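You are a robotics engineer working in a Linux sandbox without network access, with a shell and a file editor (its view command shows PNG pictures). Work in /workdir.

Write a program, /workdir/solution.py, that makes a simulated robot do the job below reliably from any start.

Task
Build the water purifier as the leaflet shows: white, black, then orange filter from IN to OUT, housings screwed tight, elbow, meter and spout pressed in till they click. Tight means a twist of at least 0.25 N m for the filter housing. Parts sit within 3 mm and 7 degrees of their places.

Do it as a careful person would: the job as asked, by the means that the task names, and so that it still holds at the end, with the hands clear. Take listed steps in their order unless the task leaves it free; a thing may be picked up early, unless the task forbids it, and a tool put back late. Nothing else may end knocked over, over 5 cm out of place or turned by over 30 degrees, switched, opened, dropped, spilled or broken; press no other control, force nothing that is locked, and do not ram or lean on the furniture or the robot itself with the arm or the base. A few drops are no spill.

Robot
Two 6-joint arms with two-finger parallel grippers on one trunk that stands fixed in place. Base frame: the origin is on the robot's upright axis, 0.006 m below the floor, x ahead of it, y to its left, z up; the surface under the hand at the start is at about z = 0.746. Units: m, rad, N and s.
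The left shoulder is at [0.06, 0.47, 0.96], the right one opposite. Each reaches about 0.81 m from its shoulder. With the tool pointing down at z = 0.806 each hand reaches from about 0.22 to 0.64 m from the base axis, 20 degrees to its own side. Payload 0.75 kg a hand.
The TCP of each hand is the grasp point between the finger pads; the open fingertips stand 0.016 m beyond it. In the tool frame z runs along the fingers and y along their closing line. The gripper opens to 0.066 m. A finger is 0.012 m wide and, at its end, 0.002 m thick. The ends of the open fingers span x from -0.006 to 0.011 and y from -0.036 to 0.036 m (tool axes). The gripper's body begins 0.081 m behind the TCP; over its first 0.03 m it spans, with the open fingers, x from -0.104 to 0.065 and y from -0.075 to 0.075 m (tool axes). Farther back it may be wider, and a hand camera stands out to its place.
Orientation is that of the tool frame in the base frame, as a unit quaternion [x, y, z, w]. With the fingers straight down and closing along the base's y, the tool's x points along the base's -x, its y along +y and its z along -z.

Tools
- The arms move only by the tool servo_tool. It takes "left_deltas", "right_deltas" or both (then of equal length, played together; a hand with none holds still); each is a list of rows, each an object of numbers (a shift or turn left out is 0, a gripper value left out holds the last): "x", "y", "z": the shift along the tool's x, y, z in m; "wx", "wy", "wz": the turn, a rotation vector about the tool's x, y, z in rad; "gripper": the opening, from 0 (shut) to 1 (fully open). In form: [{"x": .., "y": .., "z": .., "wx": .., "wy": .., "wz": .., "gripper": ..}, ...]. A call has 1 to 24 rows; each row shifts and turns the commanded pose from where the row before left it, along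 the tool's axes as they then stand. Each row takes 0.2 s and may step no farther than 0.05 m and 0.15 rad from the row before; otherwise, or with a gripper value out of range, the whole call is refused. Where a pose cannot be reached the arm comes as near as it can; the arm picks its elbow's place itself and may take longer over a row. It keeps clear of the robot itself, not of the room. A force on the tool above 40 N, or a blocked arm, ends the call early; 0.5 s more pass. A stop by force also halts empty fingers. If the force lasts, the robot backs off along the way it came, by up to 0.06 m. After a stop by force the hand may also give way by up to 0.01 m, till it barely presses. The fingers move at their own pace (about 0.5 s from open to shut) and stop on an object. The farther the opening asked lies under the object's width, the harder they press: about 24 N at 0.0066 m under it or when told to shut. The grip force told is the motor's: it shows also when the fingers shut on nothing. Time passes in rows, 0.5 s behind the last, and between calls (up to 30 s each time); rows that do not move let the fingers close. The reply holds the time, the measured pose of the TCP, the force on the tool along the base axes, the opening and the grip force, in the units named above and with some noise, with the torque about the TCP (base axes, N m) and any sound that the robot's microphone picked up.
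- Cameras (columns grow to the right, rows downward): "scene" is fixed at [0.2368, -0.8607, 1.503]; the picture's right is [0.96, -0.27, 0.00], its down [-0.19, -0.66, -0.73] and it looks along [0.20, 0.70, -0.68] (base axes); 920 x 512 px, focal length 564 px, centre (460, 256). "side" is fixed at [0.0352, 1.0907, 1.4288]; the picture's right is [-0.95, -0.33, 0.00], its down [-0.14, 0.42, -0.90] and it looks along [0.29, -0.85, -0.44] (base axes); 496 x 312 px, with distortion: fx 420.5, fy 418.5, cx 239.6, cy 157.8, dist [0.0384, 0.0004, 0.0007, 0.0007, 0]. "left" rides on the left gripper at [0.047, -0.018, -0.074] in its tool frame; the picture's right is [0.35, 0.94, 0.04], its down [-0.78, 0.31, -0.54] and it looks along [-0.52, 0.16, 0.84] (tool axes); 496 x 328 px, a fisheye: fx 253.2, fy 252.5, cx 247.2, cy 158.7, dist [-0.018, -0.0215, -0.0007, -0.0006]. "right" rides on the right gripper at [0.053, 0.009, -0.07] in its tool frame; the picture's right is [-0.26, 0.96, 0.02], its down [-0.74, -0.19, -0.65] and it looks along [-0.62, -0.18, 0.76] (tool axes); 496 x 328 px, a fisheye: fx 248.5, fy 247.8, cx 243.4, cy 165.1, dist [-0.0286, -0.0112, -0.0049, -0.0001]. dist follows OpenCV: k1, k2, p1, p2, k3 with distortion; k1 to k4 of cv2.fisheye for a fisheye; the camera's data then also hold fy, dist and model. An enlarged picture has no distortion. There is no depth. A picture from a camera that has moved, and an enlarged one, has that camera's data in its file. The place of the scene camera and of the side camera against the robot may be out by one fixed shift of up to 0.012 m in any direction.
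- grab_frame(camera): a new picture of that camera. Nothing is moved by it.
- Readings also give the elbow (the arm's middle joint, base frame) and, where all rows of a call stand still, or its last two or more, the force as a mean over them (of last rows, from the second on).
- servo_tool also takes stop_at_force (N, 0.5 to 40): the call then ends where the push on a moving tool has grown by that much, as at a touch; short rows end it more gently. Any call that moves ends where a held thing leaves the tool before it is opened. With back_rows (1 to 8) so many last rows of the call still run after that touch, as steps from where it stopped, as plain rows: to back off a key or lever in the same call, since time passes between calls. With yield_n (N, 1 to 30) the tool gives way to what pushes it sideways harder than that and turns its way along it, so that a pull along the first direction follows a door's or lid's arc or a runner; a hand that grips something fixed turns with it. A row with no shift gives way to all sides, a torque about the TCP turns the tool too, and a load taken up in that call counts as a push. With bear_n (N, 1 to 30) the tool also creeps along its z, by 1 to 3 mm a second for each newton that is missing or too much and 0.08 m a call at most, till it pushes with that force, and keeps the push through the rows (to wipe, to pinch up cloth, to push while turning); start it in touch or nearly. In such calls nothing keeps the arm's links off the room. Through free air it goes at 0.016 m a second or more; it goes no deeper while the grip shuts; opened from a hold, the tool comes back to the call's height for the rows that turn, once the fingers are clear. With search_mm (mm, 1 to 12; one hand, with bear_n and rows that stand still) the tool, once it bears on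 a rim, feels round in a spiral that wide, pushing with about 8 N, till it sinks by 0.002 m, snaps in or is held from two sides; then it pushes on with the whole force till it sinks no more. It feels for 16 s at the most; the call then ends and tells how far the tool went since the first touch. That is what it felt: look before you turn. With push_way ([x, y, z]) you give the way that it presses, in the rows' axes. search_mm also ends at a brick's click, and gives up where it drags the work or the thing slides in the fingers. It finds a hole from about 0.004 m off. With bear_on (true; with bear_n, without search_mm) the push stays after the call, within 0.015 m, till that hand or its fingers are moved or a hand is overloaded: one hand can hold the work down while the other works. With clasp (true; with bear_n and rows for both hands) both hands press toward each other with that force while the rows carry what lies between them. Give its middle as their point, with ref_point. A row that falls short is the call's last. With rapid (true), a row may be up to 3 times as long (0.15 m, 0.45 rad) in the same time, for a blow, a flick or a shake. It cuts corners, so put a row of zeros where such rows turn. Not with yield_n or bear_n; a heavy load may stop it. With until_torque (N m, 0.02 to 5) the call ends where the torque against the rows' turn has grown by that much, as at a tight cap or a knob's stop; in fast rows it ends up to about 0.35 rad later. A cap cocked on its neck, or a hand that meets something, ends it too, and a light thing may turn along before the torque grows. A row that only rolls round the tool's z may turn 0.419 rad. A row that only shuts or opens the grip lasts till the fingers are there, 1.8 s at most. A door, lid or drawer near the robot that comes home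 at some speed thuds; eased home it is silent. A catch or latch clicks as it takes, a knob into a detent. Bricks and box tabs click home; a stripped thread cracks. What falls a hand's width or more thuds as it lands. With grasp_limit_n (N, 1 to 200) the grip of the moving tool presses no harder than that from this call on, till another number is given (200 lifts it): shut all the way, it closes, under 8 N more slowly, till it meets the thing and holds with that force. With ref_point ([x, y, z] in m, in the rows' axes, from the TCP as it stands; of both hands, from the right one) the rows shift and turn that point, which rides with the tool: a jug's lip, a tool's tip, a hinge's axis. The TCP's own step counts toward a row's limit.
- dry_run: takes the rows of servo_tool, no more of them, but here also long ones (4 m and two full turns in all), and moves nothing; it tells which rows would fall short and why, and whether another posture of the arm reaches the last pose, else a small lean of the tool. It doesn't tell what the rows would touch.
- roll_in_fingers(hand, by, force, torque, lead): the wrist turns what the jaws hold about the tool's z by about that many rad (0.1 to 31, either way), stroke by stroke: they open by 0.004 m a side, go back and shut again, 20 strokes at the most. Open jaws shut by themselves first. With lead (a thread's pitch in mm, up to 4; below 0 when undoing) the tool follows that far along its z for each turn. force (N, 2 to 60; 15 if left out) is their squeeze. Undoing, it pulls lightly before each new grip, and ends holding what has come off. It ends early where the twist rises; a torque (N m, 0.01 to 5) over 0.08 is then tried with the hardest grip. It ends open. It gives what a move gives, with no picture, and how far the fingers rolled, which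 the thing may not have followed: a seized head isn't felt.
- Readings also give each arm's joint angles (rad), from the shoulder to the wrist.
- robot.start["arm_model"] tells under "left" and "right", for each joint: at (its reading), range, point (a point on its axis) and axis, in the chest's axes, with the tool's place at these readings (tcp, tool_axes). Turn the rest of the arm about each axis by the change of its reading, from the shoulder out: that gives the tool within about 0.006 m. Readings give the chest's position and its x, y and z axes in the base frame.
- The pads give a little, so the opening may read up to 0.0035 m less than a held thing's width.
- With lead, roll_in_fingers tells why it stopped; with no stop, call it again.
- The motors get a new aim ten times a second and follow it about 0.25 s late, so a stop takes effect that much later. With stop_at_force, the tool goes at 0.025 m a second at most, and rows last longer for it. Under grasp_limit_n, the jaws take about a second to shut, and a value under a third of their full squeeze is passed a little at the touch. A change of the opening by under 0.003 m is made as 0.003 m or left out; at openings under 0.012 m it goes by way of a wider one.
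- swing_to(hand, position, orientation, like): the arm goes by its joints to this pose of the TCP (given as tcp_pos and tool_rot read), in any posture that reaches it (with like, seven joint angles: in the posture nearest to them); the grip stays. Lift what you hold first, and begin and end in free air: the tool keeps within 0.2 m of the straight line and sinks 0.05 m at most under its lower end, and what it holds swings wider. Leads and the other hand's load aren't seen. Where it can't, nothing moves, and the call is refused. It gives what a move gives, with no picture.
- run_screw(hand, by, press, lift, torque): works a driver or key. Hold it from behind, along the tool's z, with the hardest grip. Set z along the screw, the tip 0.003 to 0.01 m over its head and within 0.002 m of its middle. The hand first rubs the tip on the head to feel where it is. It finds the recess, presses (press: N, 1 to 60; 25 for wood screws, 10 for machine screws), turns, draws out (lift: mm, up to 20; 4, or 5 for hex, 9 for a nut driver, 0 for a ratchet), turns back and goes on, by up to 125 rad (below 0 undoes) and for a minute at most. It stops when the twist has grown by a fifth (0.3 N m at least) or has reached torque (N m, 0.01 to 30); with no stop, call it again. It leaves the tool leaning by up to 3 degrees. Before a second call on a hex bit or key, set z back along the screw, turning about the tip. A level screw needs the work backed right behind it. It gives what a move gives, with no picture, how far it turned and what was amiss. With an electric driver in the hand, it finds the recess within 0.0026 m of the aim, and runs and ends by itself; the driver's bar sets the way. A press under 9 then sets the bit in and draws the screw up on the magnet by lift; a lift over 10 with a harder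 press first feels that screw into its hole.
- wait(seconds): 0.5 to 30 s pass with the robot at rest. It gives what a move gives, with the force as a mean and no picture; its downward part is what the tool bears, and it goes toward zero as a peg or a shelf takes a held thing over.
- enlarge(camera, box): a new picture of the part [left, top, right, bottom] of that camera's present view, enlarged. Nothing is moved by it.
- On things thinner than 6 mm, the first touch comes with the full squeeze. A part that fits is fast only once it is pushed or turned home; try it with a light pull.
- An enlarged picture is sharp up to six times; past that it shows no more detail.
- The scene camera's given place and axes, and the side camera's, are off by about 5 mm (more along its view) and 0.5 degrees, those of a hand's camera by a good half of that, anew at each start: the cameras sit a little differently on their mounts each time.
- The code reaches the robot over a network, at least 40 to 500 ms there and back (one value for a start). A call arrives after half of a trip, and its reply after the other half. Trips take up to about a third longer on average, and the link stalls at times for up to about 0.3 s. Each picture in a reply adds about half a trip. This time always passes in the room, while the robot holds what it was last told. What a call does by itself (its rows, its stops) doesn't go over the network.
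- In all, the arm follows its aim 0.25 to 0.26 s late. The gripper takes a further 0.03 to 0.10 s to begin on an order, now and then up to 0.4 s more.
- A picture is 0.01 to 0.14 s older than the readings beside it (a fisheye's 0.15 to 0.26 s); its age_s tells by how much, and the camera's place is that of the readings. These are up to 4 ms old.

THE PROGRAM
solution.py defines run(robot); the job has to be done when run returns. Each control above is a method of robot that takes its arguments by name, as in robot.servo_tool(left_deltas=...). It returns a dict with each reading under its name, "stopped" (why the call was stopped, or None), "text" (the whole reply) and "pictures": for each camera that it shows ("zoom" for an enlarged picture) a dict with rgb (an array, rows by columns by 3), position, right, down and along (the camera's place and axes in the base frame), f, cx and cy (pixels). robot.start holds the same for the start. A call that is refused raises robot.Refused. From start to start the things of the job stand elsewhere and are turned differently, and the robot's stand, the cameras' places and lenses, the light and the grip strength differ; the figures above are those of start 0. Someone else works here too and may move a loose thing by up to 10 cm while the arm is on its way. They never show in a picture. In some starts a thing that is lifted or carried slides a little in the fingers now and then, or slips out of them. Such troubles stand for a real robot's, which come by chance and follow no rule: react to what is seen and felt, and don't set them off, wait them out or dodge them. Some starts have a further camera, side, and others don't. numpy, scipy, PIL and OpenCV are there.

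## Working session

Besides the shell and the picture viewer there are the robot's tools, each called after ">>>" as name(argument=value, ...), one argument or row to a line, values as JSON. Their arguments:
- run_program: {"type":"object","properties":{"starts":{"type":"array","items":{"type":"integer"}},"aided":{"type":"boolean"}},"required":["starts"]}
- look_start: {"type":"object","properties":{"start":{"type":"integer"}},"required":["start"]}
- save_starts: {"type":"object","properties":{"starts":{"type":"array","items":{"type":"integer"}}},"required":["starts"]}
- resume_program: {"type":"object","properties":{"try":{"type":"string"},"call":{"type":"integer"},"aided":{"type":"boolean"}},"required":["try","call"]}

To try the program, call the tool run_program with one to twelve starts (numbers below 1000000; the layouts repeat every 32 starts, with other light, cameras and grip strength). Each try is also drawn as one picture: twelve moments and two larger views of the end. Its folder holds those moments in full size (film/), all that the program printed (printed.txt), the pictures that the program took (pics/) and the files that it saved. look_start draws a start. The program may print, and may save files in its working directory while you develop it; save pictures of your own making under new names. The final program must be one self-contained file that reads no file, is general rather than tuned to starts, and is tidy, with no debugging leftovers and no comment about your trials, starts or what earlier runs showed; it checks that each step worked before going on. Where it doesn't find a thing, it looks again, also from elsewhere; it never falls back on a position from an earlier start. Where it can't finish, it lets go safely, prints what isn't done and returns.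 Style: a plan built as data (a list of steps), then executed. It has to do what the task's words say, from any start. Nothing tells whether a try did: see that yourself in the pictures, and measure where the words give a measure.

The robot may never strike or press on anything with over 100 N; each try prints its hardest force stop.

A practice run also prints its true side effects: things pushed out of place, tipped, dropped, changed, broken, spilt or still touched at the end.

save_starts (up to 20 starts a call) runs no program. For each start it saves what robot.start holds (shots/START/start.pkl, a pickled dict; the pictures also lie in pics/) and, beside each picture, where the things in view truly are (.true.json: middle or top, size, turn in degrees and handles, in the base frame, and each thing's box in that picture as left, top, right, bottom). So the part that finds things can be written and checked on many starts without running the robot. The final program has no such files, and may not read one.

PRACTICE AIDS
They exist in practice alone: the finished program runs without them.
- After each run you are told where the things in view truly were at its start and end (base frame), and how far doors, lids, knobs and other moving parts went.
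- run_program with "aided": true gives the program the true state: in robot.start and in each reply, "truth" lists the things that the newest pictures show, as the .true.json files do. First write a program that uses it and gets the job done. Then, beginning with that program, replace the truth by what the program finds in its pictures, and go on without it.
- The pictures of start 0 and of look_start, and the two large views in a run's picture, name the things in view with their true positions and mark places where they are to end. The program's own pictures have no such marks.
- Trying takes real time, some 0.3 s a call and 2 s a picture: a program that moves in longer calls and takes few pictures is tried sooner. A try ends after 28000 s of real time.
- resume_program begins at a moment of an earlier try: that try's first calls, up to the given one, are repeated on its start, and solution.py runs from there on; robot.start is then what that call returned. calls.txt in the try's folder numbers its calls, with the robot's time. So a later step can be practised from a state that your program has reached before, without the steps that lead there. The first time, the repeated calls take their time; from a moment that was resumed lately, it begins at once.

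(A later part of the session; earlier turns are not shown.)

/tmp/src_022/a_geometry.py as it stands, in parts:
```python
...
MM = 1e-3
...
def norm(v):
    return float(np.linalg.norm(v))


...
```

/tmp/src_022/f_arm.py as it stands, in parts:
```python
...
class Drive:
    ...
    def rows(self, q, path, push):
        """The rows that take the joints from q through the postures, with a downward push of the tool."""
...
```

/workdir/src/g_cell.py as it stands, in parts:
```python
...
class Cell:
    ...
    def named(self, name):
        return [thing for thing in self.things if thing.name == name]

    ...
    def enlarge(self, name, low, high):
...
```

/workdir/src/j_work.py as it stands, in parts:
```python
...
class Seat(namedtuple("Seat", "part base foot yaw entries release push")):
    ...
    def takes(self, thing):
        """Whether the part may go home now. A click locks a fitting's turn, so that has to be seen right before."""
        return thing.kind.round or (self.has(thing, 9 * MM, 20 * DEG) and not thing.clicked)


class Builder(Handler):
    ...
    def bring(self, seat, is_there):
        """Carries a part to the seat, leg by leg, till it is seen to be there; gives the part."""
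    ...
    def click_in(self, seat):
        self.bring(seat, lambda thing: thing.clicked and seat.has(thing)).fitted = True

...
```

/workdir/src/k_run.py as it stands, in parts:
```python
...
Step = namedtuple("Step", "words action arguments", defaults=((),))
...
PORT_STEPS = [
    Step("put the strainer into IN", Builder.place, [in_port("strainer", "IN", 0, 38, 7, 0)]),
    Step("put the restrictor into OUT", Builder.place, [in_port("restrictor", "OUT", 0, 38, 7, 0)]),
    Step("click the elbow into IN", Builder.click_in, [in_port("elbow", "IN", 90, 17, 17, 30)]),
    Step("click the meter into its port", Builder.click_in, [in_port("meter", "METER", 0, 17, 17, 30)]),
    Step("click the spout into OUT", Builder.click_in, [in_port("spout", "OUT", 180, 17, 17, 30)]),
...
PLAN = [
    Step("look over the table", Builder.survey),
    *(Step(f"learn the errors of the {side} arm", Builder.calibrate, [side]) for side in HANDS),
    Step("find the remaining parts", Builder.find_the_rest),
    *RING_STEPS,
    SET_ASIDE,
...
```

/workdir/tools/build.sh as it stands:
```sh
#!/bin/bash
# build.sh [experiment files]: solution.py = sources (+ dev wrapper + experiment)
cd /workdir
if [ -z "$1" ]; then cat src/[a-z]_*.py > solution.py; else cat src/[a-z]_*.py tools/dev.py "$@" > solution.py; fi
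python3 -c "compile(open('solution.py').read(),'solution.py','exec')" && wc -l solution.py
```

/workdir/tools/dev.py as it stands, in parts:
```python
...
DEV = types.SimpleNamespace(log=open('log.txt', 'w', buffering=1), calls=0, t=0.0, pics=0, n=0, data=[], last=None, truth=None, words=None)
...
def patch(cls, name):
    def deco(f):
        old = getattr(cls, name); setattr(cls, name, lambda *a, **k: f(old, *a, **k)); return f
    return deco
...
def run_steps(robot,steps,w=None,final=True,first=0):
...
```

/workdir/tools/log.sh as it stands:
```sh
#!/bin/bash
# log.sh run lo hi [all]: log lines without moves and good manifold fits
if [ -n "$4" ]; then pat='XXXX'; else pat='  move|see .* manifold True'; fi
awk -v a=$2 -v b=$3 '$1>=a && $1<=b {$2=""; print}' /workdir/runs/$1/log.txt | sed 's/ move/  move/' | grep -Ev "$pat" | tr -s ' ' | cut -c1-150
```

>>> run_program(
  starts=[0,2,3,5,6,8,12,13,14,15],
)

```text
start 0: the program ran to its end; ended at 1158 s after 792 calls; force stops 0; side effects: none; picture: runs/023_start0/film.png
truly, at the start (base frame, m): sealing ring middle [0.335, -0.027, 0.763], turned 99.0 degrees; white filter middle [0.454, -0.326, 0.794], turned 52.0 degrees; filter plug middle [0.516, -0.413, 0.755], turned -53.0 degrees; sealing ring middle [0.346, -0.117, 0.763], turned 97.0 degrees; black filter middle [0.593, -0.472, 0.794], turned -7.0 degrees; filter plug middle [0.675, 0.083, 0.755], turned 20.0 degrees; sealing ring middle [0.356, -0.206, 0.763], turned -64.0 degrees; orange filter middle [0.416, -0.414, 0.794], turned 152.0 degrees; filter plug middle [0.47, -0.499, 0.755], turned 16.0 degrees; inlet strainer middle [0.565, -0.561, 0.755], turned -157.0 degrees; flow restrictor middle [0.316, -0.321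, 0.755], turned 160.0 degrees; filter housing middle [0.669, 0.235, 0.776], turned 96.0 degrees; filter housing middle [0.4, 0.363, 0.776], turned -162.0 degrees; filter housing middle [0.514, 0.181, 0.776], turned -75.0 degrees; inlet elbow middle [0.361, 0.259, 0.755], turned 60.0 degrees; pressure meter middle [0.583, 0.075, 0.767], turned -111.0 degrees
truly, at the end (base frame, m): sealing ring middle [0.542, -0.047, 0.779], turned 115.0 degrees; white filter middle [0.543, -0.047, 0.84], turned -107.0 degrees; filter plug middle [0.546, -0.137, 0.889], turned 147.0 degrees; sealing ring middle [0.548, -0.228, 0.779], turned 168.0 degrees; black filter middle [0.546, -0.137, 0.84], turned 96.0 degrees; filter plug middle [0.548, -0.227, 0.888], turned 31.0 degrees; sealing ring middle [0.546, -0.137, 0.779], turned 79.0 degrees; orange filter middle [0.548, -0.227, 0.84], turned -36.0 degrees; filter plug middle [0.543, -0.048, 0.888], turned -172.0 degrees; inlet strainer middle [0.565, -0.561, 0.755], turned -157.0 degrees; flow restrictor middle [0.316, -0.321, 0.755], turned 160.0 degrees; filter housing middle [0.951, 0.112, 0.776], turned 162.0 degrees; filter housing middle [0.543, -0.047, 0.843], turned 163.0 degrees; filter housing middle [0.545, -0.137, 0.843], turned -150.0 degrees; inlet elbow middle [0.361, 0.259, 0.755], turned 60.0 degrees; pressure meter middle [0.583, 0.075, 0.767], turned -111.0 degrees
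FAILED 17 screw a housing tight over the orange filter 345:plug is not where it was|764:housing slipped out of fingers|790:no hand can bring housing to its place|790:no hand can bring housing to its place|790:no hand can bring housing to its place|790:no hand can bring housing to its place|790:no hand can bring housing to its place|790:no hand can bring housing to its place
calls 792 pics 210 sim 1133s cpu 75s mem 273MB

start 2: the program ran to its end; ended at 1708 s after 1152 calls; force stops 0; side effects: none; picture: runs/023_start2/film.png
truly, at the start (base frame, m): sealing ring middle [0.348, 0.025, 0.748], turned 92.0 degrees; white filter middle [0.767, -0.32, 0.779], turned 42.0 degrees; filter plug middle [0.278, -0.112, 0.74], turned 29.0 degrees; sealing ring middle [0.352, -0.07, 0.748], turned -88.0 degrees; black filter middle [0.335, -0.256, 0.779], turned -70.0 degrees; filter plug middle [0.429, -0.449, 0.74], turned 171.0 degrees; sealing ring middle [0.353, -0.155, 0.748], turned 92.0 degrees; orange filter middle [0.489, -0.35, 0.779], turned 86.0 degrees; filter plug middle [0.413, -0.1, 0.74], turned -34.0 degrees; inlet strainer middle [0.454, -0.256, 0.74], turned 132.0 degrees; flow restrictor middle [0.519, -0.244, 0.74], turned -68.0 degrees; filter housing middle [0.351, 0.443, 0.761], turned 29.0 degrees; filter housing middle [0.537, 0.184, 0.761], turned -175.0 degrees; filter housing middle [0.607, 0.417, 0.761], turned -150.0 degrees; inlet elbow middle [0.527, 0.275, 0.741], turned -14.0 degrees; pressure meter middle [0.303, 0.191, 0.752], turned 84.0 degrees
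truly, at the end (base frame, m): sealing ring middle [0.521, 0.034, 0.764], turned 50.0 degrees; white filter middle [0.521, 0.035, 0.825], turned 87.0 degrees; filter plug middle [0.522, 0.035, 0.873], turned -36.0 degrees; sealing ring middle [0.533, -0.146, 0.764], turned -124.0 degrees; black filter middle [0.527, -0.056, 0.825], turned 74.0 degrees; filter plug middle [0.527, -0.057, 0.873], turned 5.0 degrees; sealing ring middle [0.527, -0.056, 0.764], turned -65.0 degrees; orange filter middle [0.533, -0.145, 0.825], turned -110.0 degrees; filter plug middle [0.533, -0.146, 0.873], turned -1.0 degrees; inlet strainer middle [0.441, 0.064, 0.77], turned 99.0 degrees; filter housing middle [0.527, -0.056, 0.828], turned -178.0 degrees; filter housing middle [0.533, -0.145, 0.828], turned -98.0 degrees; filter housing middle [0.521, 0.034, 0.828], turned -155.0 degrees; inlet elbow middle [0.44, 0.071, 0.808], turned -86.0 degrees; pressure meter middle [0.446, -0.016, 0.785], turned -163.0 degrees; outlet spout middle [0.434, -0.189, 0.84], turned -81.0 degrees
DONE 
calls 1152 pics 300 sim 1708s cpu 76s mem 247MB

start 3: the program ran to its end; ended at 2335 s after 1285 calls; force stops 0; side effects: none; picture: runs/023_start3/film.png
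truly, at the start (base frame, m): sealing ring middle [0.323, -0.09, 0.765], turned -86.0 degrees; white filter middle [0.424, -0.435, 0.796], turned -17.0 degrees; filter plug middle [0.467, -0.328, 0.757], turned -79.0 degrees; sealing ring middle [0.324, -0.177, 0.765], turned 71.0 degrees; black filter middle [0.644, -0.181, 0.796], turned 19.0 degrees; filter plug middle [0.496, -0.297, 0.757], turned 31.0 degrees; sealing ring middle [0.327, -0.265, 0.765], turned 92.0 degrees; orange filter middle [0.576, -0.345, 0.796], turned -93.0 degrees; filter plug middle [0.668, -0.335, 0.757], turned 20.0 degrees; inlet strainer middle [0.585, -0.109, 0.757], turned -106.0 degrees; flow restrictor middle [0.604, -0.267, 0.757], turned -158.0 degrees; filter housing middle [0.374, 0.369, 0.778], turned 157.0 degrees; filter housing middle [0.6, 0.188, 0.778], turned 62.0 degrees; filter housing middle [0.452, 0.257, 0.778], turned 12.0 degrees; inlet elbow middle [0.492, 0.127, 0.758], turned 112.0 degrees; pressure meter middle [0.505, 0.364, 0.769], turned 4.0 degrees
truly, at the end (base frame, m): sealing ring middle [0.517, -0.187, 0.781], turned -19.0 degrees; white filter middle [0.495, -0.009, 0.842], turned -129.0 degrees; filter plug middle [0.495, -0.009, 0.89], turned -80.0 degrees; sealing ring middle [0.495, -0.008, 0.781], turned 1.0 degrees; black filter middle [0.506, -0.098, 0.842], turned 24.0 degrees; filter plug middle [0.506, -0.098, 0.89], turned 29.0 degrees; sealing ring middle [0.506, -0.099, 0.781], turned 37.0 degrees; orange filter middle [0.516, -0.188, 0.842], turned -86.0 degrees; filter plug middle [0.516, -0.188, 0.89], turned 118.0 degrees; filter housing middle [0.506, -0.098, 0.845], turned 148.0 degrees; filter housing middle [0.516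, -0.188, 0.845], turned 7.0 degrees; filter housing middle [0.495, -0.009, 0.845], turned 98.0 degrees; inlet elbow middle [0.412, 0.024, 0.825], turned -82.0 degrees; pressure meter middle [0.423, -0.063, 0.801], turned 100.0 degrees; outlet spout middle [0.42, -0.235, 0.857], turned -82.0 degrees
DONE 93:ring slipped out of fingers|1031:meter slipped out of fingers
calls 1285 pics 309 sim 2333s cpu 87s mem 284MB

start 5: the program ran to its end; ended at 1856 s after 1238 calls; force stops 0; side effects: none; picture: runs/023_start5/film.png
truly, at the start (base frame, m): sealing ring middle [0.288, 0.019, 0.76], turned -77.0 degrees; white filter middle [0.36, -0.308, 0.791], turned -105.0 degrees; filter plug middle [0.59, -0.313, 0.752], turned 13.0 degrees; sealing ring middle [0.31, -0.068, 0.76], turned -79.0 degrees; black filter middle [0.327, -0.412, 0.791], turned -60.0 degrees; filter plug middle [0.617, -0.452, 0.752], turned -28.0 degrees; sealing ring middle [0.332, -0.155, 0.76], turned 104.0 degrees; orange filter middle [0.509, -0.328, 0.791], turned -87.0 degrees; filter plug middle [0.612, -0.104, 0.752], turned -151.0 degrees; inlet strainer middle [0.597, -0.173, 0.753], turned -79.0 degrees; flow restrictor middle [0.527, 0.133, 0.753], turned 151.0 degrees; filter housing middle [0.595, 0.045, 0.773], turned -57.0 degrees; filter housing middle [0.404, 0.373, 0.773], turned 14.0 degrees; filter housing middle [0.711, 0.251, 0.773], turned -70.0 degrees; inlet elbow middle [0.329, 0.101, 0.753], turned -76.0 degrees; pressure meter middle [0.542, 0.215, 0.765], turned -55.0 degrees
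truly, at the end (base frame, m): sealing ring middle [0.489, -0.182, 0.776], turned 164.0 degrees; white filter middle [0.487, -0.002, 0.838], turned 87.0 degrees; filter plug middle [0.487, -0.092, 0.885], turned 54.0 degrees; sealing ring middle [0.487, -0.092, 0.776], turned 42.0 degrees; black filter middle [0.487, -0.092, 0.837], turned 90.0 degrees; sealing ring middle [0.486, -0.003, 0.776], turned -70.0 degrees; orange filter middle [0.488, -0.182, 0.837], turned -37.0 degrees; filter plug middle [0.489, -0.182, 0.885], turned -93.0 degrees; inlet strainer middle [0.408, 0.032, 0.783], turned -176.0 degrees; flow restrictor middle [0.411, -0.218, 0.783], turned 139.0 degrees; filter housing middle [0.487, -0.092, 0.84], turned 152.0 degrees; filter housing middle [0.486, -0.002, 0.84], turned 172.0 degrees; filter housing middle [0.488, -0.182, 0.84], turned 75.0 degrees; inlet elbow middle [0.408, 0.039, 0.82], turned -89.0 degrees; pressure meter middle [0.409, -0.048, 0.797], turned 9.0 degrees; outlet spout middle [0.387, -0.219, 0.852], turned -89.0 degrees
DONE 546:housing slid in fingers
calls 1238 pics 302 sim 1856s cpu 86s mem 276MB

start 6: the program ran to its end; ended at 2139 s after 1290 calls; force stops 0; side effects: none; picture: runs/023_start6/film.png
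truly, at the start (base frame, m): sealing ring middle [0.381, -0.022, 0.754], turned 105.0 degrees; white filter middle [0.618, -0.27, 0.785], turned 71.0 degrees; filter plug middle [0.405, -0.273, 0.746], turned -68.0 degrees; sealing ring middle [0.406, -0.114, 0.754], turned -76.0 degrees; black filter middle [0.453, -0.445, 0.785], turned -121.0 degrees; filter plug middle [0.526, -0.415, 0.746], turned -168.0 degrees; sealing ring middle [0.43, -0.201, 0.754], turned 105.0 degrees; orange filter middle [0.713, -0.117, 0.785], turned -107.0 degrees; filter plug middle [0.428, -0.35, 0.746], turned -54.0 degrees; inlet strainer middle [0.366, 0.348, 0.747], turned 93.0 degrees; flow restrictor middle [0.704, -0.559, 0.747], turned -149.0 degrees; filter housing middle [0.659, 0.136, 0.767], turned -65.0 degrees; filter housing middle [0.529, 0.211, 0.767], turned 101.0 degrees; filter housing middle [0.482, 0.408, 0.767], turned 66.0 degrees; inlet elbow middle [0.485, 0.114, 0.747], turned 137.0 degrees; pressure meter middle [0.718, 0.329, 0.759], turned 27.0 degrees
truly, at the end (base frame, m): sealing ring middle [0.575, 0.013, 0.77], turned 123.0 degrees; white filter middle [0.574, 0.013, 0.831], turned 79.0 degrees; filter plug middle [0.596, -0.167, 0.88], turned 59.0 degrees; sealing ring middle [0.585, -0.076, 0.77], turned -78.0 degrees; black filter middle [0.585, -0.076, 0.832], turned 35.0 degrees; filter plug middle [0.574, 0.012, 0.879], turned -161.0 degrees; sealing ring middle [0.595, -0.166, 0.77], turned -85.0 degrees; orange filter middle [0.596, -0.166, 0.832], turned -80.0 degrees; filter plug middle [0.585, -0.077, 0.88], turned 92.0 degrees; inlet strainer middle [0.494, 0.039, 0.777], turned -169.0 degrees; flow restrictor middle [0.52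, -0.209, 0.777], turned 177.0 degrees; filter housing middle [0.575, 0.013, 0.834], turned 99.0 degrees; filter housing middle [0.595, -0.166, 0.834], turned 11.0 degrees; filter housing middle [0.585, -0.076, 0.834], turned 155.0 degrees; inlet elbow middle [0.492, 0.047, 0.814], turned -84.0 degrees; pressure meter middle [0.502, -0.04, 0.791], turned -7.0 degrees
DONE 440:housing needs another hold
calls 1290 pics 314 sim 2138s cpu 74s mem 284MB

start 8: the program ran to its end; ended at 1766 s after 1141 calls; force stops 0; side effects: none; picture: runs/023_start8/film.png
truly, at the start (base frame, m): sealing ring middle [0.328, -0.089, 0.76], turned -91.0 degrees; white filter middle [0.386, -0.556, 0.791], turned -137.0 degrees; filter plug middle [0.554, -0.185, 0.752], turned -3.0 degrees; sealing ring middle [0.321, -0.178, 0.76], turned -95.0 degrees; black filter middle [0.32, -0.452, 0.791], turned -173.0 degrees; filter plug middle [0.344, 0.048, 0.752], turned -35.0 degrees; sealing ring middle [0.312, -0.27, 0.76], turned 90.0 degrees; orange filter middle [0.597, -0.056, 0.791], turned 62.0 degrees; filter plug middle [0.556, -0.239, 0.752], turned 9.0 degrees; inlet strainer middle [0.621, -0.553, 0.752], turned -70.0 degrees; flow restrictor middle [0.548, -0.309, 0.752], turned -139.0 degrees; filter housing middle [0.581, 0.054, 0.773], turned 91.0 degrees; filter housing middle [0.457, 0.209, 0.773], turned 6.0 degrees; filter housing middle [0.624, 0.201, 0.773], turned 39.0 degrees; inlet elbow middle [0.317, 0.272, 0.753], turned 176.0 degrees; pressure meter middle [0.608, 0.315, 0.764], turned 110.0 degrees
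truly, at the end (base frame, m): sealing ring middle [0.494, -0.021, 0.776], turned 106.0 degrees; white filter middle [0.493, -0.022, 0.837], turned -21.0 degrees; filter plug middle [0.483, -0.201, 0.885], turned -46.0 degrees; sealing ring middle [0.483, -0.201, 0.776], turned -20.0 degrees; black filter middle [0.488, -0.111, 0.837], turned 113.0 degrees; filter plug middle [0.488, -0.112, 0.885], turned -99.0 degrees; sealing ring middle [0.488, -0.111, 0.776], turned -151.0 degrees; orange filter middle [0.483, -0.201, 0.837], turned -71.0 degrees; filter plug middle [0.493, -0.023, 0.885], turned -55.0 degrees; inlet strainer middle [0.418, 0.018, 0.782], turned 26.0 degrees; flow restrictor middle [0.403, -0.232, 0.782], turned 17.0 degrees; filter housing middle [0.483, -0.201, 0.84], turned -17.0 degrees; filter housing middle [0.488, -0.111, 0.84], turned 157.0 degrees; filter housing middle [0.493, -0.021, 0.84], turned 86.0 degrees; inlet elbow middle [0.418, 0.025, 0.82], turned -93.0 degrees; pressure meter middle [0.413, -0.062, 0.796], turned 146.0 degrees
DONE 
calls 1141 pics 289 sim 1765s cpu 89s mem 287MB

start 12: the program ran to its end; ended at 1926 s after 1133 calls; force stops 0; side effects: none; picture: runs/023_start12/film.png
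truly, at the start (base frame, m): sealing ring middle [0.338, -0.015, 0.766], turned -101.0 degrees; white filter middle [0.36, -0.443, 0.797], turned -95.0 degrees; filter plug middle [0.418, 0.289, 0.758], turned -72.0 degrees; sealing ring middle [0.324, -0.101, 0.766], turned -99.0 degrees; black filter middle [0.34, -0.365, 0.797], turned -5.0 degrees; filter plug middle [0.616, -0.177, 0.758], turned 133.0 degrees; sealing ring middle [0.306, -0.192, 0.766], turned 98.0 degrees; orange filter middle [0.615, -0.33, 0.797], turned -100.0 degrees; filter plug middle [0.533, -0.515, 0.758], turned 177.0 degrees; inlet strainer middle [0.494, -0.456, 0.758], turned 137.0 degrees; flow restrictor middle [0.267, -0.318, 0.758], turned -134.0 degrees; filter housing middle [0.612, 0.084, 0.779], turned 97.0 degrees; filter housing middle [0.299, 0.267, 0.779], turned -94.0 degrees; filter housing middle [0.529, 0.378, 0.779], turned 43.0 degrees; inlet elbow middle [0.359, 0.341, 0.759], turned -134.0 degrees; pressure meter middle [0.327, 0.081, 0.77], turned 107.0 degrees
truly, at the end (base frame, m): sealing ring middle [0.504, -0.12, 0.782], turned 177.0 degrees; white filter middle [0.51, -0.029, 0.843], turned 62.0 degrees; filter plug middle [0.5, -0.209, 0.891], turned -24.0 degrees; sealing ring middle [0.51, -0.03, 0.782], turned 115.0 degrees; black filter middle [0.505, -0.119, 0.843], turned 70.0 degrees; filter plug middle [0.504, -0.12, 0.891], turned 108.0 degrees; sealing ring middle [0.501, -0.209, 0.782], turned 94.0 degrees; orange filter middle [0.5, -0.209, 0.843], turned -154.0 degrees; filter plug middle [0.509, -0.03, 0.891], turned 4.0 degrees; inlet strainer middle [0.434, 0.009, 0.788], turned -17.0 degrees; flow restrictor middle [0.421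, -0.241, 0.788], turned 109.0 degrees; filter housing middle [0.501, -0.209, 0.846], turned -132.0 degrees; filter housing middle [0.51, -0.03, 0.846], turned 158.0 degrees; filter housing middle [0.505, -0.119, 0.846], turned 171.0 degrees; inlet elbow middle [0.434, 0.017, 0.826], turned -92.0 degrees; pressure meter middle [0.43, -0.07, 0.802], turned 23.0 degrees
DONE 
calls 1133 pics 276 sim 1925s cpu 98s mem 272MB

start 13: the program ran to its end; ended at 1785 s after 1204 calls; force stops 0; side effects: none; picture: runs/023_start13/film.png
truly, at the start (base frame, m): sealing ring middle [0.338, 0.031, 0.757], turned -91.0 degrees; white filter middle [0.579, -0.346, 0.788], turned 134.0 degrees; filter plug middle [0.309, -0.32, 0.749], turned -80.0 degrees; sealing ring middle [0.334, -0.059, 0.757], turned 88.0 degrees; black filter middle [0.532, -0.429, 0.788], turned -44.0 degrees; filter plug middle [0.496, -0.501, 0.749], turned 72.0 degrees; sealing ring middle [0.331, -0.155, 0.757], turned 68.0 degrees; orange filter middle [0.564, -0.125, 0.788], turned 36.0 degrees; filter plug middle [0.469, 0.237, 0.749], turned 69.0 degrees; inlet strainer middle [0.38, -0.33, 0.75], turned 66.0 degrees; flow restrictor middle [0.391, -0.212, 0.75], turned 172.0 degrees; filter housing middle [0.581, -0.013, 0.77], turned -94.0 degrees; filter housing middle [0.576, 0.207, 0.77], turned -99.0 degrees; filter housing middle [0.452, 0.364, 0.77], turned 69.0 degrees; inlet elbow middle [0.448, 0.148, 0.75], turned -88.0 degrees; pressure meter middle [0.615, 0.323, 0.762], turned -8.0 degrees
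truly, at the end (base frame, m): sealing ring middle [0.499, 0.033, 0.773], turned -158.0 degrees; white filter middle [0.499, 0.033, 0.834], turned -126.0 degrees; filter plug middle [0.501, -0.147, 0.882], turned 140.0 degrees; sealing ring middle [0.502, -0.146, 0.773], turned -173.0 degrees; black filter middle [0.5, -0.057, 0.834], turned 116.0 degrees; filter plug middle [0.5, -0.057, 0.882], turned -86.0 degrees; sealing ring middle [0.5, -0.056, 0.773], turned -106.0 degrees; orange filter middle [0.502, -0.147, 0.834], turned 37.0 degrees; filter plug middle [0.499, 0.033, 0.882], turned 131.0 degrees; inlet strainer middle [0.42, 0.066, 0.78], turned -109.0 degrees; flow restrictor middle [0.424, -0.184, 0.78], turned 102.0 degrees; filter housing middle [0.502, -0.147, 0.837], turned -118.0 degrees; filter housing middle [0.498, 0.033, 0.837], turned -178.0 degrees; filter housing middle [0.5, -0.057, 0.837], turned 145.0 degrees; inlet elbow middle [0.42, 0.074, 0.817], turned -89.0 degrees; pressure meter middle [0.421, -0.013, 0.794], turned 23.0 degrees
DONE 124:fingers missed ring|855:elbow needs another hold
calls 1204 pics 296 sim 1785s cpu 93s mem 289MB

start 14: the program ran to its end; ended at 1537 s after 1130 calls; force stops 0; side effects: none; picture: runs/023_start14/film.png
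truly, at the start (base frame, m): sealing ring middle [0.371, 0.017, 0.757], turned 91.0 degrees; white filter middle [0.521, -0.288, 0.788], turned 20.0 degrees; filter plug middle [0.597, 0.156, 0.749], turned 140.0 degrees; sealing ring middle [0.372, -0.073, 0.757], turned 91.0 degrees; black filter middle [0.428, -0.336, 0.788], turned 105.0 degrees; filter plug middle [0.42, -0.466, 0.749], turned 90.0 degrees; sealing ring middle [0.373, -0.163, 0.757], turned 91.0 degrees; orange filter middle [0.568, -0.446, 0.788], turned -40.0 degrees; filter plug middle [0.732, -0.366, 0.749], turned 34.0 degrees; inlet strainer middle [0.569, -0.313, 0.749], turned -82.0 degrees; flow restrictor middle [0.479, -0.396, 0.749], turned 101.0 degrees; filter housing middle [0.558, 0.094, 0.77], turned -6.0 degrees; filter housing middle [0.46, 0.432, 0.77], turned 179.0 degrees; filter housing middle [0.587, 0.282, 0.77], turned -122.0 degrees; inlet elbow middle [0.502, 0.285, 0.75], turned -27.0 degrees; pressure meter middle [0.47, 0.164, 0.761], turned 134.0 degrees
truly, at the end (base frame, m): sealing ring middle [0.535, -0.004, 0.773], turned 18.0 degrees; white filter middle [0.535, -0.005, 0.834], turned 156.0 degrees; filter plug middle [0.535, -0.004, 0.882], turned 146.0 degrees; sealing ring middle [0.526, -0.094, 0.773], turned 145.0 degrees; black filter middle [0.526, -0.094, 0.834], turned -110.0 degrees; sealing ring middle [0.517, -0.184, 0.773], turned 178.0 degrees; orange filter middle [0.517, -0.184, 0.834], turned -87.0 degrees; flow restrictor middle [0.437, -0.211, 0.779], turned -81.0 degrees; filter housing middle [0.526, -0.094, 0.837], turned 145.0 degrees; filter housing middle [0.517, -0.184, 0.837], turned -155.0 degrees; filter housing middle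 [0.535, -0.005, 0.837], turned 105.0 degrees; inlet elbow middle [0.462, 0.045, 0.817], turned -96.0 degrees; pressure meter middle [0.453, -0.042, 0.794], turned -136.0 degrees; outlet spout middle [0.413, -0.211, 0.849], turned -91.0 degrees
DONE 446:housing slipped out of fingers
calls 1130 pics 285 sim 1536s cpu 75s mem 286MB

start 15: the program ran to its end; ended at 1691 s after 1075 calls; force stops 0; side effects: none; picture: runs/023_start15/film.png
truly, at the start (base frame, m): sealing ring middle [0.299, 0.082, 0.751], turned -100.0 degrees; white filter middle [0.614, -0.364, 0.782], turned 16.0 degrees; filter plug middle [0.562, -0.014, 0.743], turned 115.0 degrees; sealing ring middle [0.282, -0.002, 0.751], turned -106.0 degrees; black filter middle [0.411, -0.436, 0.782], turned 148.0 degrees; filter plug middle [0.294, -0.178, 0.743], turned -138.0 degrees; sealing ring middle [0.264, -0.095, 0.751], turned 77.0 degrees; orange filter middle [0.409, -0.208, 0.782], turned 20.0 degrees; filter plug middle [0.264, -0.249, 0.743], turned -16.0 degrees; inlet strainer middle [0.307, -0.287, 0.743], turned 21.0 degrees; flow restrictor middle [0.595, 0.371, 0.743], turned 38.0 degrees; filter housing middle [0.498, 0.245, 0.764], turned -74.0 degrees; filter housing middle [0.431, 0.496, 0.764], turned -166.0 degrees; filter housing middle [0.704, 0.432, 0.764], turned 5.0 degrees; inlet elbow middle [0.347, 0.374, 0.744], turned -161.0 degrees; pressure meter middle [0.693, 0.282, 0.755], turned -85.0 degrees
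truly, at the end (base frame, m): sealing ring middle [0.463, 0.109, 0.767], turned 84.0 degrees; white filter middle [0.462, 0.109, 0.828], turned 102.0 degrees; filter plug middle [0.446, -0.07, 0.876], turned 168.0 degrees; sealing ring middle [0.454, 0.019, 0.767], turned 18.0 degrees; black filter middle [0.454, 0.02, 0.828], turned -69.0 degrees; filter plug middle [0.461, 0.109, 0.876], turned 126.0 degrees; sealing ring middle [0.446, -0.07, 0.767], turned -120.0 degrees; orange filter middle [0.446, -0.07, 0.828], turned -177.0 degrees; filter plug middle [0.453, 0.019, 0.876], turned -122.0 degrees; inlet strainer middle [0.388, 0.152, 0.773], turned -52.0 degrees; flow restrictor middle [0.364, -0.097, 0.773], turned 52.0 degrees; filter housing middle [0.454, 0.02, 0.831], turned 172.0 degrees; filter housing middle [0.462, 0.109, 0.831], turned 95.0 degrees; filter housing middle [0.446, -0.07, 0.831], turned 164.0 degrees; inlet elbow middle [0.388, 0.158, 0.811], turned -95.0 degrees; pressure meter middle [0.38, 0.072, 0.787], turned -21.0 degrees
DONE 
calls 1075 pics 282 sim 1690s cpu 83s mem 250MB
```

```bash
cd /workdir; tools/log.sh 023_start0 745 790 all | grep -v "see .* manifold" | cut -c1-190 | head -50; echo; tools/log.sh 023_start14 432 470 | head -30
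```

```text
745 see right housing True e0.89 c0.97 s0.79 [ 0.1 -0.7 -0.9 0.6 -0.1 -0.1]
746 see scene housing True e0.94 c0.90 s0.63 [ 0.1 -0.4 0.2 0.1 0. -0.1]
747 see side housing True e0.94 c0.92 s0.99 [-0.1 -0.2 -0.3 -0.4 -0.2 0.1]
747 SEEN housing True [-0.3 89.8 5. 0.2 0.2 0. ]
747 STEP 17 screw a housing tight over the orange filter
747 LEG housing 6.8 0.4s left tilt 30>90 w57 from [666.6 237.7 776.4] to [515. 80.5 0. ] yaw -120 False
750 move right 27 err [ 8.6 -2.1 4.1 -0.6 0.7 0.2] F [ 2.6 -7.4 3.9] T [-0.21, -0.14, 0.06] op 66.0
752 move left 33 err [-4.2 3.7 -4.9 0.2 0.7 -0.3] F [ 3.4 -1.7 3.2] T [0.06, 0.27, 0.16] op 66.0
753 see left housing True e0.95 c0.85 s1.00 [-0. 0.2 -1.1 0.1 0.1 -0.1]
754 move left 3 err [-2.5 3.7 -1.4 -0.3 0.3 -0.2] F [-16.4 8.7 2.3] T [-0.08, -0.26, -0.12] op 66.0
755 see left housing True e0.92 c0.87 s0.91 [-0.2 0. -0.3 -0. 0. -0.1]
756 move left 2 err [-1.8 2.6 -0.3 -0.2 -0. -0.2] F [-16.4 8.5 1.8] T [0.01, -0.09, -0.07] op 66.0
757 move left 1 err [-2.3 2.3 0.5 -0.3 -0.1 -0.1] F [-12.6 7.3 3.8] T [0.1, 0.26, 0.14] op 66.0
758 move left 1 err [-1.3 0.7 0.6 -0.4 -0.4 -0.1] F [-16.3 10.1 3.6] T [-0.21, -0.2, -0.07] op 66.0
759 CLOSED housing op 55.9 of 57.0 [ 0.8 -0.8 -1.1 -0.3 -0.4 -0.2]
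760 move left 1 err [ 0.4 0. 1.1 -0.2 -0.5 0.2] F [ 21.6 -11.3 -7.1] T [0.03, 0.2, 0.1] op 55.9 push 0
761 move left 1 err [-0. 0.5 -2.1 -0. -0.3 0.1] F [11.8 -5.6 -8. ] T [-0.08, -0.26, -0.13] op 55.9 push 0
762 move left 2 err [-1.4 1.3 -4.7 0.3 0. 0.1] F [ 2.5 -1. -8.4] T [-0.11, -0.21, -0.12] op 55.9
763 see left housing True e0.94 c0.86 s0.75 [-0.4 0.4 0.3 -0.2 -0. -0.1]
763 INHAND housing [ 0.1 0.2 -0.5 -0. 0.2 0. ]
763 LEG housing 5.2 0.3s left held tilt 31>90 w57 from [664.8 238.8 806.1] to [515. 80.5 0. ] yaw -120 False
764 STOPPED stopped in row 5 (left hand): the held thing left the tool; the commanded pose is now the measured one
764 TROUBLE the housing slipped out of the fingers
764 FAILMOVE left 31 [147.6 127.4 102.3 89.2 -19.2 28.9] dq [ -104.5 -141.7 -732.2 2184.4 -138.5 -1516.2] q [-0.38, 1.0, 1.39, -1.87, 1.31, 2.43] F [-
765 move left 1 err [ 2.2 -0.1 2.4 0.2 -0.4 0.3] F [-20.7 12.1 -5.3] T [-0.18, -0.21, -0.1] op 0.0 push 0
766 move left 1 err [ 2. 1.3 14.1 -0.3 -1.3 0.4] F [-11.9 6.7 -5.5] T [-0.03, -0.27, -0.07] op 0.0 push 0
767 move left 2 err [ -3.7 3.7 -34.1 2.5 3.9 0.3] F [-1.8 1.6 -2.1] T [0.0, -0.06, -0.04] op 0.0 push 0
769 move left 23 err [ 7.5 -1.9 7.3 -0.3 -0.8 0. ] F [ 9.5 0.7 -1.1] T [-0.19, 0.1, -0.17] op 66.0
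771 search left housing 0/1 0.1s
773 move left 22 err [-4.5 3.4 -6.9 0.7 0.3 0.5] F [-20.1 5.8 -5.2] T [-0.16, -0.18, 0.02] op 66.0
774 search left housing 0/1 0.2s
776 move left 29 err [-1.8 3.3 10.6 1.2 1.3 -0.2] F [-2.8 6.2 3.7] T [0.24, 0.21, 0.02] op 66.0
780 search scene housing 0/1 0.5s
790 search side housing 1/1 0.6s
790 LOCATED housing True [663.4 240.6 948.2] [950.2 113.5 776.4] [-0.3 -1. -0. ]
790 LEG housing inf 0.2s
790 LEG housing inf 0.3s
790 LEG housing inf 0.2s
790 LEG housing inf 0.2s
790 LEG housing inf 0.2s
790 LEG housing inf 0.3s
790 LEG housing inf 0.3s
790 LEG housing inf 0.3s
790 LEG housing inf 0.3s
790 LEG housing inf 0.3s
790 LEG housing inf 0.3s
790 LEG housing inf 0.3s
790 TROUBLE no hand can bring the housing to its place
790 LEG housing inf 0.2s
790 LEG housing inf 0.3s

432 see side orange filter True e0.98 c0.95 s0.40 [ 0.1 -0.4 -0.3 -0.2 0. 0.3]
432 see side plug True e0.97 c0.63 s0.45 [ 0.4 -0.4 -0.1 0.5 -0.2 -0.2]
432 SEEN plug True [ -0.3 -91. 102.8 -0.2 -1.4 -29.8]
432 STEP 14 set aside the parts that would get out of reach
432 LEG housing 5.0 2.1s left tilt 22>70 w59 from [556.3 102.5 769.5] to [ 461.2 -101.7 30.1] yaw -40 False
432 LEG strainer 2.8 0.2s right tilt 50>50 w12 from [ 573.1 -305.2 749.2] to [-78. 125. 31.] yaw -40 True
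432 LEG restrictor 2.8 0.6s right tilt 10>10 w12 from [ 483.7 -389.4 749.2] to [ -78. -125. 31.] yaw 120 True
432 LEG meter 2.1 0.0s left tilt 30>30 w38 from [467.7 172.1 761. ] to [-78. 45. 3.] yaw 100 True
432 LEG spout 3.6 0.1s right tilt 41>40 w12 from [339.7 167. 800.2] to [ -78. -125. 21.] yaw 180 True
432 STEP 15 screw a housing tight over the black filter
432 LEG housing 2.5 0.1s left tilt 20>70 w59 from [453.7 438.7 769.5] to [ 0. 0. 11.] yaw -20 True
437 see left housing True e0.98 c0.99 s0.94 [-0.1 -2.5 -1. 0.2 0. 0. ]
439 see left housing True e0.94 c0.92 s0.92 [ 0.1 -0.1 0.2 0.2 0.1 0.1]
443 CLOSED housing op 58.3 of 58.6 [-1.4 -0.8 -1.8 0.1 -0.6 0.1]
446 STOPPED stopped in row 3 (left hand): the held thing left the tool; the commanded pose is now the measured one
446 TROUBLE the housing slipped out of the fingers
446 FAILMOVE left 2 [ 1.4 -0.3 5.8 -0.2 -0.6 0.1] dq [ 0.9 -12.5 0.1 -3.2 2.3 0.8] q [-0.06, 0.76, 1.3, -0.03, 1.43, -0.05] F [-3.1, 0.3, -1.1]
453 search left housing 1/1 0.8s
453 LOCATED housing True [452.9 436.1 808.6] [451.9 435. 769.4] [ 1. 0.1 -0. ]
453 LEG housing 2.5 0.1s left tilt 22>70 w59 from [556.2 102.6 769.5] to [ 0. 0. 11.] yaw -30 True
456 see left housing True e0.92 c0.94 s1.00 [ 0.4 -0.6 -0.7 -0.1 0.1 -0.1]
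458 see left housing True e0.93 c0.81 s1.00 [ 0.3 -0.5 0.7 0. -0. -0. ]
462 CLOSED housing op 57.2 of 58.6 [ 0.1 -0.9 -1. 0.2 0.1 -0.3]
467 see left housing True e0.82 c0.81 s0.99 [ 1.3 -0.9 2.4 0.7 0.8 -0.1]
467 INHAND housing [-0.4 0.1 0.7 0.4 0.9 0. ]
467 LEG housing 2.2 0.0s left held tilt 22>69 w58 from [553.6 103.9 797.2] to [ 0. 0. 11.] yaw -30 True
470 at [ -0.3 -0.7 128.2 0.3 -0.2 -30.1]
```

```bash
cd /workdir; for s in 2 3 5 6 8 12 13 14 15; do echo "== $s"; grep -E "(LEG|SEEN) spout" runs/023_start$s/log.txt | grep -v "held" | tail -3 | awk '{$2="";print}' | tr -s ' ' | cut -c1-75; done
```

```text
== 2
1114 SEEN spout True [ -78.8 -124.9 21.8 -2.9 -0.2 -179.1]
1114 LEG spout 2.4 0.8s right tilt 3>0 w12 from [ 430.3 -189.6 836.1] to [ 
1149 SEEN spout True [ -77.9 -124.9 21. 0.3 -0.4 -177.5]
== 3
1246 SEEN spout True [ -78.5 -125.3 21.1 -2.3 -1. -177.4]
1246 LEG spout 2.2 0.6s right tilt 2>0 w12 from [ 417.7 -236.7 851. ] to [ 
1282 SEEN spout True [ -77.9 -124.8 20.8 0.6 -0.2 -178.8]
== 5
1202 SEEN spout True [ -78.9 -124.8 20.7 -2.5 0.7 177.3]
1202 LEG spout 2.3 1.0s right tilt 3>0 w12 from [ 383.9 -217.7 849.1] to [ 
1235 SEEN spout True [ -77.9 -125. 20.9 0. -0. -179.2]
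== 6
1251 SEEN spout True [ -78.9 -125. 22.4 -3.1 -0.2 -179.8]
1251 LEG spout 2.2 0.2s right tilt 3>0 w12 from [ 497.5 -213. 840.1] to [ -
1287 SEEN spout True [ -78. -124.9 20.9 0.1 -0.1 -177. ]
== 8
1102 SEEN spout True [ -78.9 -124.9 20.1 -3. 0.3 179.9]
1102 LEG spout 2.2 0.9s right tilt 3>0 w12 from [ 372.2 -229.8 846.6] to [ 
1137 SEEN spout True [ -77.9 -125. 20.7 -0.1 -0.1 -177.6]
== 12
1093 SEEN spout True [ -78.2 -124.9 22.4 -2.6 0.1 178.8]
1093 LEG spout 2.3 0.9s right tilt 3>0 w12 from [ 387.6 -242.9 855.5] to [ 
1129 SEEN spout True [ -78. -124.9 21.2 0.1 -0.1 -179.2]
== 13
1167 SEEN spout True [ -77.9 -124.8 19.9 -3.2 0.2 -175.9]
1167 LEG spout 2.3 0.7s right tilt 3>0 w12 from [ 391.5 -188.8 844.5] to [ 
1201 SEEN spout True [ -77.8 -124.8 20.6 0.3 -0.2 -179.7]
== 14
1092 SEEN spout True [ -79.2 -124.8 21.2 -2.6 -0.2 179.8]
1092 LEG spout 2.7 1.3s right tilt 3>0 w12 from [ 411.5 -202.7 846.2] to [ 
1127 SEEN spout True [ -77.9 -124.6 20.4 0.1 -0.3 -175. ]
== 15
1036 SEEN spout True [ -77.7 -124.9 22.2 -2.9 -0.6 -176.6]
1036 LEG spout 2.6 1.2s right tilt 3>0 w12 from [ 341. -100.2 839.8] to [ -
1072 SEEN spout True [ -77.9 -125. 20.8 -0.1 0.4 -175.9]
```

```bash
cd /workdir; tools/log.sh 023_start14 1092 1127 | cut -c1-110;  tools/log.sh 023_start2 1114 1149 | cut -c1-110
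```

```text
1092 see right spout True e0.68 c0.70 s0.72 [-6.3 -2.5 1.9 -0.2 -0.3 -0.5]
1092 SEEN spout True [ -79.2 -124.8 21.2 -2.6 -0.2 179.8]
1092 LEG spout 2.7 1.3s right tilt 3>0 w12 from [ 411.5 -202.7 846.2] to [ -78. -125. 21.] yaw 180 True
1096 see right spout True e0.85 c0.70 s0.90 [-0.8 -0.5 -0.6 0.5 -0.2 -0.5]
1099 see right spout True e0.85 c0.70 s0.84 [ 0.2 -0.5 0.6 0.7 0.1 -0.5]
1103 CLOSED spout op 10.4 of 11.8 [ 0.2 0.9 -0.4 0. 0. 0.1]
1103 LEG spout 2.0 0.0s right held tilt 3>0 w11 from [ 411.6 -204.3 846. ] to [ -78. -125. 21.] yaw 180 True
1105 at [ -78.2 -126.4 20.7 -0.1 -0.1 179.9]
1106 at [ -77.8 -126.3 20.4 0.1 0.1 179.6]
1107 at [ -76.4 -126.4 20. -0.1 -0.1 179.9]
1108 SOUND snap
1108 at [ -77.6 -127.7 17.3 0.2 0.1 179.5]
1109 at [ -77.6 -127.5 17.2 0.2 0.1 179.5]
1116 see scene spout True e0.80 c0.70 s0.79 [ 0. 0.1 1.3 0.3 -3.3 -2.1]
1117 see side spout True e0.82 c0.70 s0.78 [-0.7 0.1 0.4 -0.6 -6.4 -1.8]
1121 see right spout True e0.81 c0.70 s0.79 [ 0.2 -1.2 3.8 0.3 0.5 0. ]
1124 see right spout True e0.75 c0.70 s0.79 [ 1. -0.6 3. 0.3 3.6 -3.4]
1127 see right spout True e0.72 c0.70 s0.79 [-0. -2.2 -0.5 5.8 7.8 -3.9]
1127 SEEN spout True [ -77.9 -124.6 20.4 0.1 -0.3 -175. ]
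1127 STEP 24 take the hands away
1114 see right spout True e0.80 c0.70 s0.95 [-0.6 2.7 -1.2 0.8 3. 0.5]
1114 SEEN spout True [ -78.8 -124.9 21.8 -2.9 -0.2 -179.1]
1114 LEG spout 2.4 0.8s right tilt 3>0 w12 from [ 430.3 -189.6 836.1] to [ -78. -125. 21.] yaw 180 True
1118 see right spout True e0.93 c0.70 s0.76 [-0.6 -1. -1.1 0.9 -0.5 -0.3]
1121 see right spout True e0.77 c0.70 s0.83 [-0.7 1.9 1.4 -0.3 0.3 -0.8]
1125 CLOSED spout op 10.7 of 11.8 [ 0.8 -1.5 0.1 0.2 0.2 -0.1]
1125 LEG spout 2.0 0.0s right held tilt 4>0 w12 from [ 429.3 -188.9 836. ] to [ -78. -125. 21.] yaw 180 True
1127 at [ -79.3 -123.9 21.5 -0.1 0.1 -180. ]
1128 at [ -79.3 -123.9 21.4 0.1 0.2 179.9]
1129 at [ -79.3 -123.9 21.1 0.3 -0.1 -179.9]
1130 SOUND snap
1130 at [ -80.1 -124.7 18.8 0.5 0.1 -178.8]
1131 at [ -80.2 -124.3 19.2 0.3 -0.2 -178.6]
1138 see scene spout True e0.88 c0.70 s0.80 [ 0.1 0. 1.9 0.5 -2. -1.6]
1139 see side spout True e0.81 c0.70 s0.79 [-0. -0.3 0.9 0.9 -0.2 0.4]
1143 see right spout True e0.74 c0.70 s0.81 [ 0.2 -4.1 4.1 -0.5 -0.8 0.6]
1146 see right spout True e0.84 c0.70 s0.85 [ 0.9 -0.9 1.9 1.1 4.5 -3.4]
1149 see right spout True e0.82 c0.70 s0.87 [-0. -0. -0.8 0.1 2.9 -4.8]
1149 SEEN spout True [ -77.9 -124.9 21. 0.3 -0.4 -177.5]
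1149 STEP 24 take the hands away
```

```bash
cd /workdir; for r in runs/01[6-9]_* runs/02*_*; do grep -E "TROUBLE.*slipped|LOCATED" $r/log.txt 2>/dev/null | awk -v r=${r#runs/} '/slipped/{s=1;next} s{$2="";print r,$0;s=0}' | tr -s ' '; done; ls -d runs/01[6-9]_* runs/02*_* | wc -l
```

```text
021_start5 391 LOCATED housing True [409.3 369.3 815.3] [407.2 375.6 773.8] [-1. -0.2 -0. ]
023_start0 790 LOCATED housing True [663.4 240.6 948.2] [950.2 113.5 776.4] [-0.3 -1. -0. ]
023_start14 453 LOCATED housing True [452.9 436.1 808.6] [451.9 435. 769.4] [ 1. 0.1 -0. ]
023_start3 101 LOCATED ring True [ 323.2 -178.3 797.3] [ 332.7 -171.2 764.5] [ 0. -0. 1.]
023_start3 1039 LOCATED meter True [527.2 278.5 839.8] [516.6 298.9 761.2] [-0.3 -0.9 0.4]
36
```

```bash
cd /workdir; cat > exp/spout.py <<'E'
ATTEMPTS=4
def handsnap(w,arm,tag):
    os.makedirs('snap',exist_ok=True); p=w.cell.enlarge(arm.side,np.array([130,60]),np.array([390,327]))
    cv2.imwrite('snap/%04d_%s.jpg'%(DEV.calls,tag),p['rgb'][...,::-1])
@patch(Mover,'servo')
def _(old,w,arm,rows,**k):
    if DEV.words and rows[0].get('gripper')==0: handsnap(w,arm,'open')
    r=old(w,arm,rows,**k)
    if DEV.words and (arm.opening<.015 or (rows[0].get('gripper',1)<.5 and norm((arm.hand.pose-w.cell.named('spout')[0].pose)[:3,3])<.06)): handsnap(w,arm,'op%d'%(arm.opening/MM)+('click' if r.get('heard') else ''))
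    return r
def trial(w,seat,again):
    t=w.cell.named('spout')[0]
    w.bring(seat.loosely,lambda f: seat.takes(f))
    DEV.words=True; w.click_in(seat); DEV.words=False; t.fitted=False
def run(robot):
    w=run_steps(robot,PLAN[:4],final=False)
    w.cell.named('restrictor')[0].fitted=True
    seat=PORT_STEPS[4].arguments[0]
    run_steps(robot,[Step('trial',trial,[seat,i]) for i in range(3)],w,first=4)
E
tools/build.sh exp/spout.py
```

```text
2765 solution.py
```

>>> run_program(
  starts=[14,2],
)

```text
start 14: the program ran to its end; ended at 476 s after 374 calls; force stops 0; side effects: none; picture: runs/024_start14/film.png
truly, at the start (base frame, m): sealing ring middle [0.371, 0.017, 0.757], turned 91.0 degrees; white filter middle [0.521, -0.288, 0.788], turned 20.0 degrees; filter plug middle [0.597, 0.156, 0.749], turned 140.0 degrees; sealing ring middle [0.372, -0.073, 0.757], turned 91.0 degrees; black filter middle [0.428, -0.336, 0.788], turned 105.0 degrees; filter plug middle [0.42, -0.466, 0.749], turned 90.0 degrees; sealing ring middle [0.373, -0.163, 0.757], turned 91.0 degrees; orange filter middle [0.568, -0.446, 0.788], turned -40.0 degrees; filter plug middle [0.732, -0.366, 0.749], turned 34.0 degrees; inlet strainer middle [0.569, -0.313, 0.749], turned -82.0 degrees; flow restrictor middle [0.479, -0.396, 0.749], turned 101.0 degrees; filter housing middle [0.558, 0.094, 0.77], turned -6.0 degrees; filter housing middle [0.46, 0.432, 0.77], turned 179.0 degrees; filter housing middle [0.587, 0.282, 0.77], turned -122.0 degrees; inlet elbow middle [0.502, 0.285, 0.75], turned -27.0 degrees; pressure meter middle [0.47, 0.164, 0.761], turned 134.0 degrees
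truly, at the end (base frame, m): sealing ring middle [0.371, 0.017, 0.757], turned 91.0 degrees; white filter middle [0.521, -0.288, 0.788], turned 20.0 degrees; filter plug middle [0.597, 0.156, 0.749], turned 140.0 degrees; sealing ring middle [0.372, -0.073, 0.757], turned 91.0 degrees; black filter middle [0.428, -0.336, 0.788], turned 105.0 degrees; filter plug middle [0.42, -0.466, 0.749], turned 90.0 degrees; sealing ring middle [0.373, -0.163, 0.757], turned 91.0 degrees; orange filter middle [0.568, -0.446, 0.788], turned -40.0 degrees; filter plug middle [0.732, -0.366, 0.749], turned 34.0 degrees; inlet strainer middle [0.569, -0.313, 0.749], turned -82.0 degrees; flow restrictor middle [0.479, -0.396, 0.749], turned 101.0 degrees; filter housing middle [0.558, 0.094, 0.77], turned -6.0 degrees; filter housing middle [0.46, 0.432, 0.77], turned 179.0 degrees; filter housing middle [0.587, 0.282, 0.77], turned -122.0 degrees; inlet elbow middle [0.502, 0.285, 0.75], turned -27.0 degrees; pressure meter middle [0.47, 0.164, 0.761], turned 134.0 degrees
DONE 
calls 91 pics 56 sim 108s cpu 13s mem 291MB
DONE 
calls 374 pics 144 sim 476s cpu 26s mem 291MB

start 2: the program ran to its end; ended at 1716 s after 1333 calls; force stops 10, the hardest at 45 N; side effects: none; picture: runs/024_start2/film.png
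truly, at the start (base frame, m): sealing ring middle [0.348, 0.025, 0.748], turned 92.0 degrees; white filter middle [0.767, -0.32, 0.779], turned 42.0 degrees; filter plug middle [0.278, -0.112, 0.74], turned 29.0 degrees; sealing ring middle [0.352, -0.07, 0.748], turned -88.0 degrees; black filter middle [0.335, -0.256, 0.779], turned -70.0 degrees; filter plug middle [0.429, -0.449, 0.74], turned 171.0 degrees; sealing ring middle [0.353, -0.155, 0.748], turned 92.0 degrees; orange filter middle [0.489, -0.35, 0.779], turned 86.0 degrees; filter plug middle [0.413, -0.1, 0.74], turned -34.0 degrees; inlet strainer middle [0.454, -0.256, 0.74], turned 132.0 degrees; flow restrictor middle [0.519, -0.244, 0.74], turned -68.0 degrees; filter housing middle [0.351, 0.443, 0.761], turned 29.0 degrees; filter housing middle [0.537, 0.184, 0.761], turned -175.0 degrees; filter housing middle [0.607, 0.417, 0.761], turned -150.0 degrees; inlet elbow middle [0.527, 0.275, 0.741], turned -14.0 degrees; pressure meter middle [0.303, 0.191, 0.752], turned 84.0 degrees
truly, at the end (base frame, m): sealing ring middle [0.348, 0.025, 0.748], turned 92.0 degrees; white filter middle [0.767, -0.32, 0.779], turned 42.0 degrees; filter plug middle [0.278, -0.112, 0.74], turned 29.0 degrees; sealing ring middle [0.352, -0.07, 0.748], turned -88.0 degrees; black filter middle [0.335, -0.256, 0.779], turned -70.0 degrees; filter plug middle [0.429, -0.449, 0.74], turned 171.0 degrees; sealing ring middle [0.353, -0.155, 0.748], turned 92.0 degrees; orange filter middle [0.489, -0.35, 0.779], turned 86.0 degrees; filter plug middle [0.413, -0.1, 0.74], turned -34.0 degrees; inlet strainer middle [0.454, -0.256, 0.74], turned 132.0 degrees; flow restrictor middle [0.519, -0.244, 0.74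], turned -68.0 degrees; filter housing middle [0.351, 0.443, 0.761], turned 29.0 degrees; filter housing middle [0.537, 0.184, 0.761], turned -175.0 degrees; filter housing middle [0.607, 0.417, 0.761], turned -150.0 degrees; inlet elbow middle [0.527, 0.275, 0.741], turned -14.0 degrees; pressure meter middle [0.303, 0.191, 0.752], turned 84.0 degrees
DONE 
calls 99 pics 65 sim 123s cpu 17s mem 249MB
FAILED 5 trial 573:spout did not get home|910:spout did not get home|1244:spout did not get home|1330:something held right arm up
calls 1333 pics 527 sim 1715s cpu 69s mem 249MB
```

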